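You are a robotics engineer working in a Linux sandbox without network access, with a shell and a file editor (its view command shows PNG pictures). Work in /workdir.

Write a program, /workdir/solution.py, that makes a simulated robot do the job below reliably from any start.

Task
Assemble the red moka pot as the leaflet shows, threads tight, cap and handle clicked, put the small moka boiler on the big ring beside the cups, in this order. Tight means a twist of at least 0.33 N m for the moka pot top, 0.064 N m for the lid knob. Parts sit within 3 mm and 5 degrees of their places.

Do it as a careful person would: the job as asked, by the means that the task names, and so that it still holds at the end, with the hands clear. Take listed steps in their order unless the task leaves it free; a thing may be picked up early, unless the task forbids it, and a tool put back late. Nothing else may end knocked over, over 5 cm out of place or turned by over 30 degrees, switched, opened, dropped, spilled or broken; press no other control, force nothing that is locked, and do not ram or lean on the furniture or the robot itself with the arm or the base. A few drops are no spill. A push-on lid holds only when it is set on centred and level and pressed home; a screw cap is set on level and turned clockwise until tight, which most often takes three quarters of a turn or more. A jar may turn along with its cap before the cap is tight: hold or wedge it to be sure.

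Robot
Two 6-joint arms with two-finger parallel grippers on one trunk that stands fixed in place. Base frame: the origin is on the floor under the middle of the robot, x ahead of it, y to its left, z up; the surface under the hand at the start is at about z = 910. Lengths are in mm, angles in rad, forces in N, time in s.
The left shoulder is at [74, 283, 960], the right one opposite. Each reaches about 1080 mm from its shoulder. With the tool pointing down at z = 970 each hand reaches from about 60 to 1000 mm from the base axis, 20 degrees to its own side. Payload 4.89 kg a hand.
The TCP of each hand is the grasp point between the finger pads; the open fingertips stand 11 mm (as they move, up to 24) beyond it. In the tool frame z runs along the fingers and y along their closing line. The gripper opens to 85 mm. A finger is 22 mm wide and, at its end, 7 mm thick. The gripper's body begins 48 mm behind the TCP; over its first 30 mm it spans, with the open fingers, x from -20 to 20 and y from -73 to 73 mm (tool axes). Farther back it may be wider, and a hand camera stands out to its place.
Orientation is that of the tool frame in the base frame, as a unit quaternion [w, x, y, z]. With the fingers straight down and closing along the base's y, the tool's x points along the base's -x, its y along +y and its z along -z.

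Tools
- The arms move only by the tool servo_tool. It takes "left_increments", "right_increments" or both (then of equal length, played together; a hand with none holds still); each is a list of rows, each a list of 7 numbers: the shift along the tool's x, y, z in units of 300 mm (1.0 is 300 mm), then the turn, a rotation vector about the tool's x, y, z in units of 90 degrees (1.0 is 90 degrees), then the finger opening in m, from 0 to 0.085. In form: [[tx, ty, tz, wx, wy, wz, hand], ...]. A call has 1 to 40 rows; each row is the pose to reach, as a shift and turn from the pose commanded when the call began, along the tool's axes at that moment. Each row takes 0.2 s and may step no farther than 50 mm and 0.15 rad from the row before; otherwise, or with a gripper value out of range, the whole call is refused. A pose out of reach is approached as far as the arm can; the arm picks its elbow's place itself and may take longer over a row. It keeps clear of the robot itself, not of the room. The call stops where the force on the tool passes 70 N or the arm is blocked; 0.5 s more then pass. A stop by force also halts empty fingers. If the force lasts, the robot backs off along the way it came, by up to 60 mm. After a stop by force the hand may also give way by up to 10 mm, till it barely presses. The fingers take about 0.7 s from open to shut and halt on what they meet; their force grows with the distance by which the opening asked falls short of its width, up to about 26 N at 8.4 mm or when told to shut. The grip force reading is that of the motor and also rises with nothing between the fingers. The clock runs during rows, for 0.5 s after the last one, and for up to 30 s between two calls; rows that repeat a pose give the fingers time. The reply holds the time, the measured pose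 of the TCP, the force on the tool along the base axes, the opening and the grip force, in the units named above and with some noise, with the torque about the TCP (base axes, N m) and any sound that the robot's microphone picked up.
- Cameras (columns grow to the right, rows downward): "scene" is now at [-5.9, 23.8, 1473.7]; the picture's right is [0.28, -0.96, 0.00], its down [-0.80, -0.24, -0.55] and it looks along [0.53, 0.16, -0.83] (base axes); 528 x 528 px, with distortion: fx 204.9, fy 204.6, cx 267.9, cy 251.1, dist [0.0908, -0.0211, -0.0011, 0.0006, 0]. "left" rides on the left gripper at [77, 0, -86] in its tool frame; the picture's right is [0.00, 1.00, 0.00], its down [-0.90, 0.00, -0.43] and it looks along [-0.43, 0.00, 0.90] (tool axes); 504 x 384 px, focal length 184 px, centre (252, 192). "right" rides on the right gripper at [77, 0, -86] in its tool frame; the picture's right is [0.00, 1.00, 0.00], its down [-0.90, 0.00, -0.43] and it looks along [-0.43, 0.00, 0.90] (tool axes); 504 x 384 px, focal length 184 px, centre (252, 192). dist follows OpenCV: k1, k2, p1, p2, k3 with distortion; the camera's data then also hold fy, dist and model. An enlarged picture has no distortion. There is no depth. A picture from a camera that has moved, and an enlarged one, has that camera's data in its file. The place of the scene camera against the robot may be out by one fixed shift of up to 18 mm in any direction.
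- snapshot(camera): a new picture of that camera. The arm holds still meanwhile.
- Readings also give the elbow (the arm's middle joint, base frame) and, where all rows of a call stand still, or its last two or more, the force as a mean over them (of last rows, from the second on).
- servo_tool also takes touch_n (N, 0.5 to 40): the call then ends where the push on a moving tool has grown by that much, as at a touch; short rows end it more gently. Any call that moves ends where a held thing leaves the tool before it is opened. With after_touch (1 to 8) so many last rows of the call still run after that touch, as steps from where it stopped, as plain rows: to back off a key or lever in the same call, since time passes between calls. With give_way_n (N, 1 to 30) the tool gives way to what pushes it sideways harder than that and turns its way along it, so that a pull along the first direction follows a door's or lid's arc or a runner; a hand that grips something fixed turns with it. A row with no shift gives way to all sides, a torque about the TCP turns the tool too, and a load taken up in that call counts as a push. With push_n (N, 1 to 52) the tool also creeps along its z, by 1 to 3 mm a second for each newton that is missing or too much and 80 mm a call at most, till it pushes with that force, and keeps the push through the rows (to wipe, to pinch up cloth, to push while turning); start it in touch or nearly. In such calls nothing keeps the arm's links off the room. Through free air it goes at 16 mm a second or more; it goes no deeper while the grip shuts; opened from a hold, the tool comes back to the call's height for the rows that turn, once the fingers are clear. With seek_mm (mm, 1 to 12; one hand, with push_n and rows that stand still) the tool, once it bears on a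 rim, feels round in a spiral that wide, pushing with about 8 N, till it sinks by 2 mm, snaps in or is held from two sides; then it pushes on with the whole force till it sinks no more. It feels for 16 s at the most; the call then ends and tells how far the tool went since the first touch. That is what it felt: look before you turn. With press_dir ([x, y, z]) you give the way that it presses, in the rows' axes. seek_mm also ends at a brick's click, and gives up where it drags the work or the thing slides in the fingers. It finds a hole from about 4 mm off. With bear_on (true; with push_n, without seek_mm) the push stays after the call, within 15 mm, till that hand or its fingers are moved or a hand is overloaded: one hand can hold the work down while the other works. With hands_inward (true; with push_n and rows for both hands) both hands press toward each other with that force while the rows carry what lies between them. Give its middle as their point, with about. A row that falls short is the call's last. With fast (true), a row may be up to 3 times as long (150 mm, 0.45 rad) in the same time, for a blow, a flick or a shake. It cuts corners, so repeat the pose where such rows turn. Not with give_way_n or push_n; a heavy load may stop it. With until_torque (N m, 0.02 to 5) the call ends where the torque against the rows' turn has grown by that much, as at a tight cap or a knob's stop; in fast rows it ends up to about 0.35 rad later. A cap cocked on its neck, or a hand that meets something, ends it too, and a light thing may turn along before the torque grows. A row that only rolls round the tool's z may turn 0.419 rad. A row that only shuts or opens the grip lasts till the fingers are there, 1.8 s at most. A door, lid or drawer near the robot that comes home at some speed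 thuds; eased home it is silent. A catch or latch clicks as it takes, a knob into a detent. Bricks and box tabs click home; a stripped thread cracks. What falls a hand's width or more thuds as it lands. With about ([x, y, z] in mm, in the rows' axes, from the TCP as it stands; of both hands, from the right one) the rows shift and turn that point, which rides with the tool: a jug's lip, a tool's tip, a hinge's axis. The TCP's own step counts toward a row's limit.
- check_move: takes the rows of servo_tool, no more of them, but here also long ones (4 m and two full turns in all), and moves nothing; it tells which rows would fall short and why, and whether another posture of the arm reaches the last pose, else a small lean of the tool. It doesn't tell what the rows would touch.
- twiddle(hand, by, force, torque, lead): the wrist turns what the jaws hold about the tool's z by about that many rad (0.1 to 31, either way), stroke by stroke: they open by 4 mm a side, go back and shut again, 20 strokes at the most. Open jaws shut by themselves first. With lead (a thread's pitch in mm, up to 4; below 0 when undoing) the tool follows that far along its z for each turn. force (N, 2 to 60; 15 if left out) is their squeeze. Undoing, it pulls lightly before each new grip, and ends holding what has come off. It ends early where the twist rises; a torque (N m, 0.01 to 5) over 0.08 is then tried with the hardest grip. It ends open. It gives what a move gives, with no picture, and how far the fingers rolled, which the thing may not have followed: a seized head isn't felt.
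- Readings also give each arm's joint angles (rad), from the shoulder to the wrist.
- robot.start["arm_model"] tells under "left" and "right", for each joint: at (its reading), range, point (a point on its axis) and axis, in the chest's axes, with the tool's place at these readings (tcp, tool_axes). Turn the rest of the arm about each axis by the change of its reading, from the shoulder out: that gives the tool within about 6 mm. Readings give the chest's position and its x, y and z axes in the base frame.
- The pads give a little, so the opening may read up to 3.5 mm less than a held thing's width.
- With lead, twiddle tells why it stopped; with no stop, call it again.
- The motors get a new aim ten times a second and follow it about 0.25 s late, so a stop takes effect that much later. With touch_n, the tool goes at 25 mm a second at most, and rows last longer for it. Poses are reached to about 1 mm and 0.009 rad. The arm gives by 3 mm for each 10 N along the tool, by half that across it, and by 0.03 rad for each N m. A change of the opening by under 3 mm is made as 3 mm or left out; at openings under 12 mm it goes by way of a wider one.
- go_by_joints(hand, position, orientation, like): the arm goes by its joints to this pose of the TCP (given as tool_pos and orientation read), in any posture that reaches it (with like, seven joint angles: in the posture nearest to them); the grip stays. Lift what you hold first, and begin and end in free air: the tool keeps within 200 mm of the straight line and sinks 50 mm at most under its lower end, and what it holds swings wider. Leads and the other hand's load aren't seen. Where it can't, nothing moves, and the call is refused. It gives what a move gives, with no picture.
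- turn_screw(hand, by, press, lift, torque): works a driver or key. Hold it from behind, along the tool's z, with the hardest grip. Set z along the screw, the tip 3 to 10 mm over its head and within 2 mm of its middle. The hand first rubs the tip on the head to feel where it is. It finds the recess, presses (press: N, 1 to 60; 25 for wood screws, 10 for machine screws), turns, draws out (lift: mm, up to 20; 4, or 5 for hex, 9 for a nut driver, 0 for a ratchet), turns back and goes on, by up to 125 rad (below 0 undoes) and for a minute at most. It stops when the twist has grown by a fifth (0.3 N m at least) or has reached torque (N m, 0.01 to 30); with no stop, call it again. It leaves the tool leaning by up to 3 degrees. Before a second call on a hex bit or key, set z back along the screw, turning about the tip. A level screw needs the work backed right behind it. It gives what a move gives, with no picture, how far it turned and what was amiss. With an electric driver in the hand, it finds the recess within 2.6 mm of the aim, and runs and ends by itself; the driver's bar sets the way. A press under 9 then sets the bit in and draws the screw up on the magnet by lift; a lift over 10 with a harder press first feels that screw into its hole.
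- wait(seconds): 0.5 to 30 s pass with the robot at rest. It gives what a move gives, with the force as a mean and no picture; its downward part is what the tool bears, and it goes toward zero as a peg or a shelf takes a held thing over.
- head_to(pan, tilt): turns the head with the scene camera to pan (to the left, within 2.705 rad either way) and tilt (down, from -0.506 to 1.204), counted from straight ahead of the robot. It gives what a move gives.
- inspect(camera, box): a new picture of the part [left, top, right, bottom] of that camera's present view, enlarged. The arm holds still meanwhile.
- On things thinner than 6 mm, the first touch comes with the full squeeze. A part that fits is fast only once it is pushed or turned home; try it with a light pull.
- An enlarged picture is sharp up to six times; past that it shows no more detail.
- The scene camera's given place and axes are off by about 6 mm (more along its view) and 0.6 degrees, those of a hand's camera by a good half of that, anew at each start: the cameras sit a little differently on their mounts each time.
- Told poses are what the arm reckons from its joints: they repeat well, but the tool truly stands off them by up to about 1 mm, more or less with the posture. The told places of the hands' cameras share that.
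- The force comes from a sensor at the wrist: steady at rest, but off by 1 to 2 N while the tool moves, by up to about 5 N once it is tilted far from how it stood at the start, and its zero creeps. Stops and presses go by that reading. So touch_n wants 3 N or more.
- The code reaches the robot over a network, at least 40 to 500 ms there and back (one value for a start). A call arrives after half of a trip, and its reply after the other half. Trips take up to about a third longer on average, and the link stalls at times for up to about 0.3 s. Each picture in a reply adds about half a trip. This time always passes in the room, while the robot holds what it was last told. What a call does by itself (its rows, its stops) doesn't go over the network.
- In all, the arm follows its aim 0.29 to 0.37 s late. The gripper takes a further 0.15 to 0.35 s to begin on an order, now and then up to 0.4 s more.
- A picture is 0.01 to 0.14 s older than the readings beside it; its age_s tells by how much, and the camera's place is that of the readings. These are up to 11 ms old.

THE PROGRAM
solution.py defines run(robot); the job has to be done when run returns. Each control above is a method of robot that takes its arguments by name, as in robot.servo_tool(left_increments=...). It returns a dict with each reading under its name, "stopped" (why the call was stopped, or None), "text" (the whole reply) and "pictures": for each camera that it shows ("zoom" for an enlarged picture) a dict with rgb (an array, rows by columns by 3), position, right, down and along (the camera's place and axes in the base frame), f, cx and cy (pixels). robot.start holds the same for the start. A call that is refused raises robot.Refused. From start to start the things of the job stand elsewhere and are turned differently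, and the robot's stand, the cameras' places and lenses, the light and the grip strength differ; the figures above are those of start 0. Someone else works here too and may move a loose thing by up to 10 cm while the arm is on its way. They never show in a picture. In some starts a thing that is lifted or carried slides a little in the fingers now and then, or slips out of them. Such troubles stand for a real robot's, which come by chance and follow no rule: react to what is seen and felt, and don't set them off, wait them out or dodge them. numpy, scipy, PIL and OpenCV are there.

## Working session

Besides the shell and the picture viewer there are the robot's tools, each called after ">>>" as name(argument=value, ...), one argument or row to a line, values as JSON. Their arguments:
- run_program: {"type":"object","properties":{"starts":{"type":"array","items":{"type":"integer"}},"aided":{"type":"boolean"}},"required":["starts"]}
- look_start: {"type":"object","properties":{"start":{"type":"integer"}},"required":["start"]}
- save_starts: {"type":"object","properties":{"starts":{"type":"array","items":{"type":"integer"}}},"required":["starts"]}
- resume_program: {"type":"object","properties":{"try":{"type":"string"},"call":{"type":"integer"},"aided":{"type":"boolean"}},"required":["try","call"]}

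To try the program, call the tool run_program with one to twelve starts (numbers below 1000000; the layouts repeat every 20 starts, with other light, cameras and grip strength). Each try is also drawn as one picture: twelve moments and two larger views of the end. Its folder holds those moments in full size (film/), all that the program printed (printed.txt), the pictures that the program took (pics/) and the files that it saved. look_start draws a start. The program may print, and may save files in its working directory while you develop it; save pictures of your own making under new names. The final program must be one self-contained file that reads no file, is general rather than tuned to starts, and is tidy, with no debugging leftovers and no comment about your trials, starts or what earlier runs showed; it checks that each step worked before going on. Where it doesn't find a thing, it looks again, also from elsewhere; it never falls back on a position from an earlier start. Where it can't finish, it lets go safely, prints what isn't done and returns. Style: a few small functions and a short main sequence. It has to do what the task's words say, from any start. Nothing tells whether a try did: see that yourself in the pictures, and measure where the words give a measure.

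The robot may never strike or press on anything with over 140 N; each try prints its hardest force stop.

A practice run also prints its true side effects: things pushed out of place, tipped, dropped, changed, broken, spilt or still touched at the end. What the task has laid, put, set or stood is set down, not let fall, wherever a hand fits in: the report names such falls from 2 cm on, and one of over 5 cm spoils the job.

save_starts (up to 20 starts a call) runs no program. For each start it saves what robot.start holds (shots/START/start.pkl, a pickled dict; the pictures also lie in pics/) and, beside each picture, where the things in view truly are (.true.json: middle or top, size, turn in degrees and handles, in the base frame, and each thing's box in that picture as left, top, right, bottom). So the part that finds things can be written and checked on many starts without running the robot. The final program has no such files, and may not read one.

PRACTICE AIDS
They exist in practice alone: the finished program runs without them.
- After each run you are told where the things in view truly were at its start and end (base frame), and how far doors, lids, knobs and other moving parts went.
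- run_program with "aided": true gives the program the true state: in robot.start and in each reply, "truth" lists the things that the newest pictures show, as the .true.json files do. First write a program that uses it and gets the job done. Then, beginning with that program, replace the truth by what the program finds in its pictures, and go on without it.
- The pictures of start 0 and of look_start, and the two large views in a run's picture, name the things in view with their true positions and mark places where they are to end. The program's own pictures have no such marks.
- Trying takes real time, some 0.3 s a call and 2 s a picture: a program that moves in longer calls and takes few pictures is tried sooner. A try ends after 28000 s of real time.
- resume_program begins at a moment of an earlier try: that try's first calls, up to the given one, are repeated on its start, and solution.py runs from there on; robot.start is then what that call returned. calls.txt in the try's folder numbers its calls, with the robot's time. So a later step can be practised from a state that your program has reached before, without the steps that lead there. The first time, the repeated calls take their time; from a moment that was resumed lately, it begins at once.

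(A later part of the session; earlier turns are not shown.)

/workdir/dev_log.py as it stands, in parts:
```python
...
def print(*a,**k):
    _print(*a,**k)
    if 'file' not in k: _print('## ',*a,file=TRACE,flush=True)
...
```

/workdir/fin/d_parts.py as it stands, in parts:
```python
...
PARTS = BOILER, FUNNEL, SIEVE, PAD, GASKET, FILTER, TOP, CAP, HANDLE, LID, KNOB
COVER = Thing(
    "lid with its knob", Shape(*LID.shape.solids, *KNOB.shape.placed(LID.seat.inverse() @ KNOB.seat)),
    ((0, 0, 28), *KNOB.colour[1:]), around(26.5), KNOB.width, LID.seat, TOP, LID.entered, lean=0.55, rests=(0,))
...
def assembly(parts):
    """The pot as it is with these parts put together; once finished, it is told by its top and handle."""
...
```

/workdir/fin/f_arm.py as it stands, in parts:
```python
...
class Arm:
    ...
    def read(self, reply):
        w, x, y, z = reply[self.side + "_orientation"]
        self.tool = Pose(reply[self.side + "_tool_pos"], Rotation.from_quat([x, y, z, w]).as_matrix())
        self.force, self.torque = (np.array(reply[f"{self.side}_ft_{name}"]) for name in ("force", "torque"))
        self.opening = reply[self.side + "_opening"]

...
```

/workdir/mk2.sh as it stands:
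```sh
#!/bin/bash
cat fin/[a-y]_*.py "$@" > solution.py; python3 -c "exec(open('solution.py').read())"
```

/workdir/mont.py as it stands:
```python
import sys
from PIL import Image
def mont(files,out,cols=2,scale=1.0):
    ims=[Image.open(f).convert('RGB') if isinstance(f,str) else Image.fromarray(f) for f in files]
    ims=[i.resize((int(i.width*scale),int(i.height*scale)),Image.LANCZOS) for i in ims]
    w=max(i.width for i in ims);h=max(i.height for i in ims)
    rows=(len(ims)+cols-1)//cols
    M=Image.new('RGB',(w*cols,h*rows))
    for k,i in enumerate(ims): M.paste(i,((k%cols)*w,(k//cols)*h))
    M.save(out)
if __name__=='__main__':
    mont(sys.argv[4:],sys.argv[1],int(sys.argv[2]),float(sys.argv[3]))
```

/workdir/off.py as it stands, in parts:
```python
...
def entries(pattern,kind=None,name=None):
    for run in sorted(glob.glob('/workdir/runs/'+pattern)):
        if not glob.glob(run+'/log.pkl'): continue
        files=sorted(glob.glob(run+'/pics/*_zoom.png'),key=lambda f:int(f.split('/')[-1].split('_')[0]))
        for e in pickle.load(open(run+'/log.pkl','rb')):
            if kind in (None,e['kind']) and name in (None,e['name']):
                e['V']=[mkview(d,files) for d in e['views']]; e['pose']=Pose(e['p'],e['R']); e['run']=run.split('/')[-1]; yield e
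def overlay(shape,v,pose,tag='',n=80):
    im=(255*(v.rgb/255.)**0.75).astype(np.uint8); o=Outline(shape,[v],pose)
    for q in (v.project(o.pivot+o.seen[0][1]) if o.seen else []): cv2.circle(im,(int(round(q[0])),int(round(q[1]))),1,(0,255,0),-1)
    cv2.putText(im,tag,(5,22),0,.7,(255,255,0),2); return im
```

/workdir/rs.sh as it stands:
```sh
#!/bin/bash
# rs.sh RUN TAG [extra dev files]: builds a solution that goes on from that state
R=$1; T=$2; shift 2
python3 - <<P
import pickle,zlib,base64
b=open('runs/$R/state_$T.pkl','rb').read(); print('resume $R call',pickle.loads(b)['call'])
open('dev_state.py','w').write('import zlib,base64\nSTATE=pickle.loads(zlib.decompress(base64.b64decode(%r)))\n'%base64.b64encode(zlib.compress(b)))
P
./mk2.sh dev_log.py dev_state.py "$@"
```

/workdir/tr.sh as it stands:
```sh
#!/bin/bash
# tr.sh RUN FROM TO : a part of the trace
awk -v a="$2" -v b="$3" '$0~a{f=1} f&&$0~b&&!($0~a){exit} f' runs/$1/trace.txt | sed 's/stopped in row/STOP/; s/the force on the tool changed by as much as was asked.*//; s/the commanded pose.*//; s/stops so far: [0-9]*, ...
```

```bash
cd /workdir && W=200 ./tr.sh 049_start125 "> carry" "ZZZ" | grep -v -e genexpr -e inspect | grep -e "#" -e STOP | cut -c1-190
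```

```text
  # > carry real 1 cpu 1
  # measure_ring ring 0.55 at [ 696.  -245.9  912.5] d [-0.6 -0.1  1. ] rot [0. 0. 0.] tilt 0.0 yaw 0 
  # > take pot  right  real 6 cpu 1
  # fit_anyhow pot 0.32 at [525.5 -85.3 916.9] d [  2.    0.8 -10.8] rot [-1.1 -3.1 -0. ] tilt 3.3 yaw 179 true [521.0, -83.0] foot 911.0 tilt 3 yaw -171.0
  # fit_anyhow pot 0.52 at [522.5 -86.1 910.6] d [-3.  -0.7 -6.3] rot [ 1.3  0.8 -0.4] tilt 2.2 yaw 178 true [521.0, -83.0] foot 911.0 tilt 3 yaw -171.0
  # locate pot 0.51 at [523.1 -85.9 910.8] d [0.6 0.1 0.2] rot [ 0.1 -0.3  0. ] tilt 2.6 yaw 178 true [521.0, -83.0] foot 911.0 tilt 3 yaw -171.0
  # locate pot 0.51 at [523.1 -85.8 910.8] d [0.  0.1 0. ] rot [ 0.  -0.   0.1] tilt 2.6 yaw 178 true [521.0, -83.0] foot 911.0 tilt 3 yaw -171.0
  # check_hold pot 0.47 at [524.5 -85.2 914.1] d [-1.5  1.2  1.5] rot [-1.  -0.3  0.4] tilt 3.2 yaw 178 true [521.0, -84.0] foot 916.0 tilt 3 yaw -171.0
  # check_hold pot 0.47 at [524.5 -85.2 913.9] d [-1.4  1.2  1.8] rot [-1.  -0.2  0.5] tilt 3.1 yaw 178 true [521.0, -84.0] foot 916.0 tilt 3 yaw -171.0
  # > set_down right  real 38 cpu 12
  # check_hold pot 0.46 at [ 691.7 -248.2  922.6] d [ 4.3 -1.9 -0.6] rot [ 1.   2.5 -0.7] tilt 2.9 yaw -179 true [693.0, -245.0] foot 924.0 tilt 1 yaw -169.0
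  # check_hold pot 0.46 at [ 691.6 -248.2  922.5] d [ 4.4 -1.9 -0.6] rot [ 1.   2.5 -0.7] tilt 2.9 yaw -179 true [693.0, -245.0] foot 924.0 tilt 1 yaw -169.0
589 995.6 r 23 touch_n=4 [694.8, -245.2, 1029.9] F [0.2, -0.3, -1.4] T [0.03, 0.06, 0.02] g 66.4 38.1 J6 0.066 STOP 7 (right hand): 
  # release pot foot [ 696.4 -245.4  911.5] tilt 0.2
  # fit_anyhow pot 0.42 at [ 699.7 -245.3  912.1] d [3.3 0.1 0.7] rot [-0.4 -0.8 -0. ] tilt 0.8 yaw -180 true [697.0, -243.0] foot 912.0 tilt 0 yaw -171.0
  # fit_anyhow pot 0.44 at [ 699.5 -245.2  912.1] d [-0.2  0.1 -0.1] rot [ 0.3  0.1 -0.7] tilt 0.6 yaw 180 true [697.0, -243.0] foot 912.0 tilt 0 yaw -171.0
  # fit_anyhow pot 0.42 at [ 699.7 -245.4  912.1] d [3.3 0.  0.6] rot [-0.4 -0.8 -0. ] tilt 0.8 yaw -180 true [697.0, -243.0] foot 912.0 tilt 0 yaw -171.0
  # fit_anyhow pot 0.44 at [ 699.6 -245.2  912.1] d [-0.1  0.2 -0. ] rot [ 0.3  0.1 -0.6] tilt 0.7 yaw 180 true [697.0, -243.0] foot 912.0 tilt 0 yaw -171.0
  # > see_on_pot lid with its knob real 118 cpu 29
  # fit_on_pot lid with its knob 0.58 at [ 705.3 -245.9 1036.7] d [9.3 0.  2.6] rot [ -0.4 -11.9  -0. ] tilt 11.9 yaw 180 true [701.0, -245.0] foot 1037.0 tilt 12 yaw -32.0
##  Trouble: the lid has shifted
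  # > carry real 133 cpu 29
  # > install lid with its knob real 133 cpu 29
  # > take lid with its knob  left  real 133 cpu 30
  # fit_anyhow lid with its knob 0.47 at [ 703.5 -244.8 1036.7] d [-1.8  1.1  0. ] rot [-0.6 -0.6 -0.1] tilt 12.5 yaw 180 true [701.0, -245.0] foot 1037.0 tilt 12 yaw -32.0
  # locate lid with its knob 0.46 at [ 703.5 -244.7 1036.8] d [-0.   0.   0.1] rot [-0.  0. -0.] tilt 12.5 yaw 180 true [701.0, -245.0] foot 1037.0 tilt 12 yaw -32.0
  # check_hold lid with its knob 0.45 at [ 703.5 -244.7 1051.2] d [ 0.3  0.1 -0. ] rot [-0.3  0.2  0.2] tilt 12.6 yaw 180 true [701.0, -245.0] foot 1051.0 tilt 12 yaw -32.0
  # check_hold lid with its knob 0.45 at [ 703.5 -244.7 1051.2] d [ 0.3  0.1 -0. ] rot [-0.2  0.2  0.3] tilt 12.6 yaw 179 true [701.0, -245.0] foot 1051.0 tilt 12 yaw -32.0
  # > measure_seat lid with its knob left real 159 cpu 31
  # fit_anyhow pot 0.44 at [ 697.2 -244.1  912. ] d [ 1.3  1.8 -0.5] rot [ 0.1 -0.   0. ] tilt 0.1 yaw 180 true [697.0, -243.0] foot 912.0 tilt 0 yaw -171.0
  # fit_anyhow pot 0.44 at [ 697.1 -244.2  912. ] d [-0.2 -0.1  0. ] rot [-0.   0.1 -0.2] tilt 0.1 yaw 179 true [697.0, -243.0] foot 912.0 tilt 0 yaw -171.0
  # fit_anyhow pot 0.44 at [ 697.2 -244.1  912. ] d [ 1.3  1.8 -0.5] rot [ 0.1 -0.  -0. ] tilt 0.1 yaw 180 true [697.0, -243.0] foot 912.0 tilt 0 yaw -171.0
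  # fit_anyhow pot 0.44 at [ 697.1 -244.2  912. ] d [-0.1 -0.1  0. ] rot [-0.   0.1 -0.3] tilt 0.1 yaw 179 true [697.0, -243.0] foot 912.0 tilt 0 yaw -171.0
  # measure_seat top 0.54 at [ 697.2 -244.3  959. ] d [ 0.1 -0.1  0. ] rot [-0.  -0.  -0.6] tilt 0.0 yaw 179 true [693.0, -245.0] foot 958.5 tilt 0 yaw 179.0
  # > put_in left lid with its knob  real 184 cpu 46
  # check_hold lid with its knob 0.41 at [ 697.3 -245.3 1067.6] d [-0.3  0.   0.2] rot [ 0.3  0.5 -0.1] tilt 0.7 yaw -136 true [697.0, -245.0] foot 1068.0 tilt 1 yaw 13.0
  # check_hold lid with its knob 0.40 at [ 697.3 -245.3 1067.6] d [-0.3  0.   0.2] rot [ 0.3  0.6 -0.1] tilt 0.7 yaw -136 true [697.0, -245.0] foot 1068.0 tilt 1 yaw 13.0
625 1079.2 l 9 touch_n=4 [685.7, -243.8, 1078.1] F [-0.9, 0.0, 2.7] T [0.01, 0.02, 0.03] g 23.5 31.2 J6 0.66 STOP 9 (left hand): 
  # release lid with its knob foot [ 697.  -244.  1033.1] tilt 0.1
  # > see_on_pot lid with its knob real 220 cpu 46
  # fit_on_pot lid with its knob 0.57 at [ 698.4 -245.  1032.8] d [ 1.3 -0.8 -0.7] rot [-0.   0.1  0. ] tilt 0.1 yaw 179 true [697.0, -244.0] foot 1033.0 tilt 0 yaw 13.0
  # measure_ring ring 0.34 at [ 695.9 -246.   912.7] d [-0.1 -0.2  0.2] rot [0. 0. 0.] tilt 0.0 yaw 0 
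  # > take pot  right  real 239 cpu 47
  # fit_anyhow pot 0.42 at [ 698.9 -245.1  911.6] d [ 1.8 -0.9 -0.4] rot [ 0.1 -0.3 -0. ] tilt 0.3 yaw 179 true [697.0, -243.0] foot 912.0 tilt 0 yaw -171.0
  # fit_anyhow pot 0.42 at [ 698.7 -245.1  911.6] d [-0.1 -0.  -0. ] rot [-0.1  0.1  0.2] tilt 0.2 yaw 179 true [697.0, -243.0] foot 912.0 tilt 0 yaw -171.0
  # fit_anyhow pot 0.42 at [ 698.8 -245.1  911.6] d [ 1.7 -0.9 -0.4] rot [ 0.1 -0.2 -0. ] tilt 0.3 yaw 179 true [697.0, -243.0] foot 912.0 tilt 0 yaw -171.0
  # fit_anyhow pot 0.42 at [ 698.8 -245.1  911.6] d [0.1 0.  0. ] rot [-0.  -0.   0.2] tilt 0.3 yaw 179 true [697.0, -243.0] foot 912.0 tilt 0 yaw -171.0
  # locate pot 0.42 at [ 699.  -245.2  911.7] d [ 0.2 -0.1  0.1] rot [-0.  -0.1 -0. ] tilt 0.3 yaw 179 true [697.0, -243.0] foot 912.0 tilt 0 yaw -171.0
  # locate pot 0.42 at [ 698.9 -245.3  911.7] d [-0.1 -0.1 -0. ] rot [-0.1  0.1  0.1] tilt 0.2 yaw 180 true [697.0, -243.0] foot 912.0 tilt 0 yaw -171.0
  # check_hold pot 0.51 at [ 699.8 -244.6  917.4] d [-1.1  0.4 -0.6] rot [-0.6 -0.2  0.4] tilt 0.7 yaw 179 true [697.0, -243.0] foot 919.0 tilt 0 yaw -171.0
  # check_hold pot 0.51 at [ 699.8 -244.6  917.5] d [-1.1  0.4 -0.6] rot [-0.6 -0.2  0.5] tilt 0.7 yaw 179 true [697.0, -243.0] foot 919.0 tilt 0 yaw -171.0
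  # > set_down right  real 290 cpu 68
  # check_hold pot 0.50 at [ 696.1 -246.5  922.6] d [ 0.2 -0.4  1.5] rot [ 0.2  0.1 -0.1] tilt 0.1 yaw -180 true [693.0, -244.0] foot 924.0 tilt 1 yaw -170.0
  # check_hold pot 0.49 at [ 696.  -246.6  922.5] d [ 0.3 -0.6  1.6] rot [ 0.3  0.2 -0.1] tilt 0.2 yaw -180 true [693.0, -244.0] foot 924.0 tilt 1 yaw -170.0
654 1141.4 r 23 touch_n=4 [696.2, -245.4, 1029.4] F [-0.7, -0.5, -2.2] T [0.09, -0.1, 0.0] g 66.4 37.5 J6 0.059 STOP 7 (right hand): 
  # release pot foot [ 696.4 -246.4  911. ] tilt 0.1
  # fit_anyhow pot 0.43 at [ 696.9 -245.3  912.2] d [0.5 1.1 1.1] rot [ 0.8 -0.7  0. ] tilt 1.0 yaw -180 true [694.0, -243.0] foot 912.0 tilt 0 yaw -169.0
  # fit_anyhow pot 0.46 at [ 696.9 -246.   912.2] d [-0.  -0.7  0. ] rot [-0.6 -0.   0.6] tilt 0.7 yaw -179 true [694.0, -243.0] foot 912.0 tilt 0 yaw -169.0
  # > see_on_pot lid with its knob real 318 cpu 72
  # fit_on_pot lid with its knob 0.61 at [ 695.6 -246.4 1033.4] d [-0.4 -0.5 -0.6] rot [-0.  0.  0.] tilt 0.1 yaw -179 true [694.0, -246.0] foot 1033.0 tilt 0 yaw 14.0
##  The moka pot is assembled and stands on the ring.
##  real 329 cpu 73
```

```bash
cd /workdir && cat > dev_x1.py <<'E'

def HOOK(job):
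    for a in job.arms: a.aim=a.tool; a.asked=a.opening
E
./rs.sh 047_start119 funnel dev_x1.py
```

```text
resume 047_start119 call 57
```

>>> resume_program(
  try="047_start119",
  call=74,
  aided=true,
)

```text
start 119: the program ran to its end; ended at 1685 s after 841 calls; force stops 0; side effects: none; picture: runs/050_start119/film.png
truly, at the start (base frame, mm): small moka boiler middle [519.0, 34.0, 939.0], turned -167.0 degrees; moka pot funnel middle [517.0, 413.0, 936.0], turned 42.0 degrees; sieve insert middle [391.0, 98.0, 926.0], turned 104.0 degrees; coffee pad middle [571.0, 182.0, 916.0], turned 38.0 degrees; rubber gasket middle [395.0, 275.0, 929.0], turned -90.0 degrees; filter disc middle [395.0, 175.0, 928.0], turned -90.0 degrees; moka pot lid middle [575.0, -298.0, 924.0], turned 67.0 degrees; moka pot top middle [377.0, -29.0, 950.0], turned -93.0 degrees; splash cap middle [354.0, -111.0, 926.0], turned 87.0 degrees; moka pot handle middle [374.0, -204.0, 926.0], turned -84.0 degrees; lid knob middle [474.0, -56.0, 920.0], turned -29.0 degrees; big ring beside the cups top [745.0, -295.0, 912.0], turned -90.0 degrees; short beech board middle [428.0, -212.0, 914.0], turned -84.0 degrees; long beech board middle [440.0, 225.0, 924.0], turned -90.0 degrees; espresso cup middle [645.0, -20.0, 938.0], turned 150.0 degrees; saucer middle [680.0, 160.0, 918.0], turned -90.0 degrees
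truly, at the end (base frame, mm): small moka boiler middle [744.0, -297.0, 941.0], turned -23.0 degrees; moka pot funnel middle [746.0, -295.0, 946.0], turned 132.0 degrees; sieve insert middle [746.0, -296.0, 960.0], turned 175.0 degrees; coffee pad middle [746.0, -297.0, 961.0], turned 178.0 degrees; rubber gasket middle [746.0, -295.0, 972.0], turned 50.0 degrees; filter disc middle [747.0, -295.0, 974.0], turned 52.0 degrees; moka pot lid middle [745.0, -295.0, 1045.0], turned 177.0 degrees; moka pot top middle [741.0, -295.0, 999.0], turned 179.0 degrees; splash cap middle [745.0, -295.0, 1022.0], turned 176.0 degrees; moka pot handle middle [693.0, -295.0, 1004.0], turned 180.0 degrees; lid knob middle [745.0, -295.0, 1058.0], turned -175.0 degrees; big ring beside the cups top [745.0, -295.0, 912.0], turned -90.0 degrees; swing-top jar lid middle [972.0, -296.0, 1019.0], turned to 192.0 degrees (shut 0.0, open 192.0); espresso maker lid middle [910.0, -578.0, 1080.0], turned to -0.0 degrees (shut 0.0, open 108.0); swing-top coffee jar middle [1009.0, -403.0, 977.0], turned -71.0 degrees; espresso maker top middle [910.0, -579.0, 1024.0], turned -94.0 degrees
truly, parts that move: espresso maker lid turns from 0 (shut) to 108 (open) degrees: -0 at the start, -0 to -0 on the way, -0 at the end; swing-top jar lid turns from 0 (shut) to 192 (open) degrees: 192 at the start, 192 to 192 on the way, 192 at the end; rear left ring knob turns from 0 (shut) to 285 (open) degrees: 0 at the start, 0 to 0 on the way, 0 at the end; front left ring knob turns from 0 (shut) to 285 (open) degrees: 0 at the start, 0 to 0 on the way, 0 at the end; kitchen scale tare button slides from 0 (shut) to 2 (open) mm: -0 at the start, -0 to -0 on the way, -0 at the end; oven mode dial turns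 from 0 (shut) to 270 (open) degrees: 0 at the start, 0 to 0 on the way, 0 at the end; top cutlery unit drawer slides from 0 (shut) to 475 (open) mm: 0 at the start, 0 to 0 on the way, 0 at the end; pantry cupboard drawer slides from 0 (shut) to 475 (open) mm: 0 at the start, 0 to 0 on the way, 0 at the end
Trouble: the funnel is not where it was seen
Trouble: the fingers land on something
Trouble: the funnel has to be taken anew
Trouble: the pot is not where it was seen
Trouble: the pot is not to be seen
Trouble: the pot is not to be seen
Trouble: the pot is not to be seen
abort too many surveys
real 2230 cpu 361
```

```bash
cd /workdir && W=200 ./tr.sh 050_start119 "> carry" "ZZZ" | grep -v -e genexpr -e inspect | grep -e "#" -e STOP | cut -c1-190 | head -50; python3 - <<'E'
exec(open('/workdir/off.py').read())
ims=[]; sh=assembly([*PARTS[:9],COVER]).shape
for e in entries('050_start119',name='pot'):
    if e['kind'] in('fit_anyhow','locate','check_hold','see_on_counter') and e['p'][0]>700:
        for v in e['V']:
            if not any(v.rgb.sum()==s for s,_ in ims): ims.append((v.rgb.sum(),overlay(sh,v,e['pose'],f"{e['call']} {e['kind']} {e['score']:.2f}")))
print(len(ims))
mont([i for _,i in ims[:8]],'pics/b.png',4)
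E
```

```text
  # > carry real 1341 cpu 86
  # measure_ring ring 0.56 at [ 743.1 -295.   912.7] d [-0.5  0.3  0.6] rot [0. 0. 0.] tilt 0.0 yaw 0 
  # > take pot  right  real 1353 cpu 86
  # fit_anyhow pot 0.32 at [518.1  33.5 910.9] d [-0.6  5.9  2.3] rot [ 0.5 -0.1  0. ] tilt 0.5 yaw -180 true [519.0, 27.0] foot 910.0 tilt 0 yaw -25.0
  # fit_anyhow pot 0.42 at [517.5  29.5 909.9] d [-0.6 -4.  -1. ] rot [-0.5  0.2 -3.4] tilt 0.1 yaw 177 true [519.0, 27.0] foot 910.0 tilt 0 yaw -25.0
  # fit_anyhow pot 0.31 at [517.9  33.5 910.8] d [-0.8  5.9  2.2] rot [ 0.5  0.  -0. ] tilt 0.5 yaw -180 true [519.0, 27.0] foot 910.0 tilt 0 yaw -25.0
  # fit_anyhow pot 0.42 at [517.7  29.5 910. ] d [-0.2 -4.  -0.8] rot [-0.6  0.  -3.3] tilt 0.1 yaw 177 true [519.0, 27.0] foot 910.0 tilt 0 yaw -25.0
  # locate pot 0.42 at [517.8  29.7 910. ] d [0.2 0.2 0.1] rot [ 0.1 -0.1  0. ] tilt 0.1 yaw 177 true [519.0, 27.0] foot 910.0 tilt 0 yaw -25.0
  # locate pot 0.42 at [517.8  29.7 910. ] d [ 0.1 -0.   0. ] rot [-0.  -0.   0.1] tilt 0.1 yaw 177 true [519.0, 27.0] foot 910.0 tilt 0 yaw -25.0
  # check_hold pot 0.33 at [518.7  29.7 914.7] d [-1.1  0.2  0.3] rot [ 0.3 -0.3 -0.2] tilt 0.6 yaw 177 true [518.0, 27.0] foot 916.0 tilt 0 yaw -25.0
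  # check_hold pot 0.34 at [518.9  30.1 911.9] d [-1.3  0.7  3.1] rot [0.  0.3 0.2] tilt 0.1 yaw 177 true [518.0, 27.0] foot 916.0 tilt 0 yaw -25.0
  # > set_down right  real 1417 cpu 110
  # check_hold pot 0.37 at [ 743.3 -294.7  922.9] d [-0.5 -0.6 -1.1] rot [ 0.2 -0.2 -0.3] tilt 0.1 yaw -180 true [744.0, -297.0] foot 922.0 tilt 0 yaw -22.0
  # check_hold pot 0.37 at [ 743.2 -294.7  922.3] d [-0.4 -0.6 -0.5] rot [ 0.2 -0.1 -0.3] tilt 0.1 yaw -180 true [744.0, -297.0] foot 922.0 tilt 0 yaw -22.0
676 1151.7 r 23 touch_n=4 [743.2, -295.4, 1029.6] F [0.2, 0.0, -1.5] T [0.02, 0.1, 0.0] g 67.3 40.8 J6 -0.005 STOP 6 (right hand): 
  # release pot foot [ 744.  -294.9  913. ] tilt 0.2
  # fit_anyhow pot 0.28 at [ 744.2 -294.7  912.6] d [ 0.2  0.2 -0.4] rot [-0.2 -0.4  0. ] tilt 0.6 yaw 180 true [744.0, -297.0] foot 912.0 tilt 0 yaw -23.0
  # fit_anyhow pot 0.27 at [ 744.2 -294.6  912.6] d [ 0.   0.1 -0. ] rot [ 0.2 -0.1 -0.6] tilt 0.6 yaw 179 true [744.0, -297.0] foot 912.0 tilt 0 yaw -23.0
  # fit_anyhow pot 0.28 at [ 744.3 -294.7  912.7] d [ 0.3  0.2 -0.3] rot [-0.3 -0.5  0. ] tilt 0.7 yaw 180 true [744.0, -297.0] foot 912.0 tilt 0 yaw -23.0
  # fit_anyhow pot 0.28 at [ 744.3 -294.6  912.6] d [ 0.   0.1 -0.1] rot [ 0.3 -0.1 -0.6] tilt 0.7 yaw 179 true [744.0, -297.0] foot 912.0 tilt 0 yaw -23.0
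##  Trouble: the pot is not where it was seen
  # > carry real 1530 cpu 127
  # > look_for pot real 1530 cpu 127
  # > see_on_counter pot   real 1539 cpu 127
  # candidates pot [(array([ 745., -294.,  913.]), 1)] true [744.0, -297.0] foot 912.0 tilt 0 yaw -23.0 took 14
  # see_on_counter pot 0.27 at [ 744.6 -294.4  912.5] d [-0.4  0.  -0.4] rot [-0.   0.1  0. ] tilt 0.8 yaw 179 true [744.0, -297.0] foot 912.0 tilt 0 yaw -23.0
  # see_on_counter pot 0.29 at [ 742.3 -296.3  912.7] d [-2.3 -1.9  0.2] rot [-1.4  1.1  1.1] tilt 1.3 yaw -180 true [744.0, -297.0] foot 912.0 tilt 0 yaw -23.0
  # > see_on_counter pot   real 1665 cpu 159
  # candidates pot [(array([ 747., -295.,  914.]), 2), (array([223., 340., 924.]), 18), (array([ 645., -301.,  912.]), 4)] true [744.0, -297.0] foot 912.0 tilt 0 yaw -23.0 took 33
  # see_on_counter pot 0.29 at [ 743.4 -295.4  913. ] d [-3.1 -0.3 -1.5] rot [-0.4  1.8 -0. ] tilt 0.8 yaw 180 true [744.0, -297.0] foot 912.0 tilt 0 yaw -23.0
  # see_on_counter pot 0.30 at [ 743.9 -294.4  912.8] d [ 0.5  1.  -0.1] rot [ 0.9 -0.2 -1. ] tilt 0.6 yaw 179 true [744.0, -297.0] foot 912.0 tilt 0 yaw -23.0
  # see_on_counter pot 0.05 at [227.  310.7 932.8] d [  3.5 -29.3   8.6] rot [-15.9   0.3   4.5] tilt 29.0 yaw -2 true [744.0, -297.0] foot 912.0 tilt 0 yaw -23.0
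  # see_on_counter pot 0.11 at [ 645.4 -293.1  909.8] d [ 0.9  7.8 -2.3] rot [ 3.3  1.5 -0. ] tilt 0.5 yaw -2 true [744.0, -297.0] foot 912.0 tilt 0 yaw -23.0
##  Trouble: the pot is not to be seen
  # > carry real 1807 cpu 228
  # > look_for pot real 1807 cpu 228
  # > see_on_counter pot   real 1816 cpu 228
  # candidates pot [] true [744.0, -297.0] foot 912.0 tilt 0 yaw -23.0 took 4
  # > see_on_counter pot   real 1901 cpu 233
  # candidates pot [(array([ 649., -303.,  911.]), 5)] true [744.0, -297.0] foot 912.0 tilt 0 yaw -23.0 took 33
  # see_on_counter pot 0.12 at [ 674.4 -292.6  912. ] d [25.5 10.7  0.7] rot [  7.3 -12.7   1.3] tilt 16.1 yaw -0 true [744.0, -297.0] foot 912.0 tilt 0 yaw -23.0
##  Trouble: the pot is not to be seen
  # > carry real 2009 cpu 288
  # > look_for pot real 2009 cpu 288
  # > see_on_counter pot   real 2017 cpu 288
  # candidates pot [(array([ 659., -291.,  911.]), 2)] true [744.0, -297.0] foot 912.0 tilt 0 yaw -23.0 took 15
  # see_on_counter pot 0.11 at [ 661.1 -293.6  911.5] d [ 2.  -2.2  0.2] rot [-1.2 -2.4 -0. ] tilt 0.9 yaw -1 true [744.0, -297.0] foot 912.0 tilt 0 yaw -23.0
  # > see_on_counter pot   real 2135 cpu 310
  # candidates pot [(array([ 650., -292.,  920.]), 4)] true [744.0, -297.0] foot 912.0 tilt 0 yaw -23.0 took 31
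  # see_on_counter pot 0.10 at [ 658.5 -305.5  924.5] d [  8.4 -13.2   4.4] rot [-6.6 -6.3 -0.1] tilt 12.2 yaw 0 true [744.0, -297.0] foot 912.0 tilt 0 yaw -23.0
7
```

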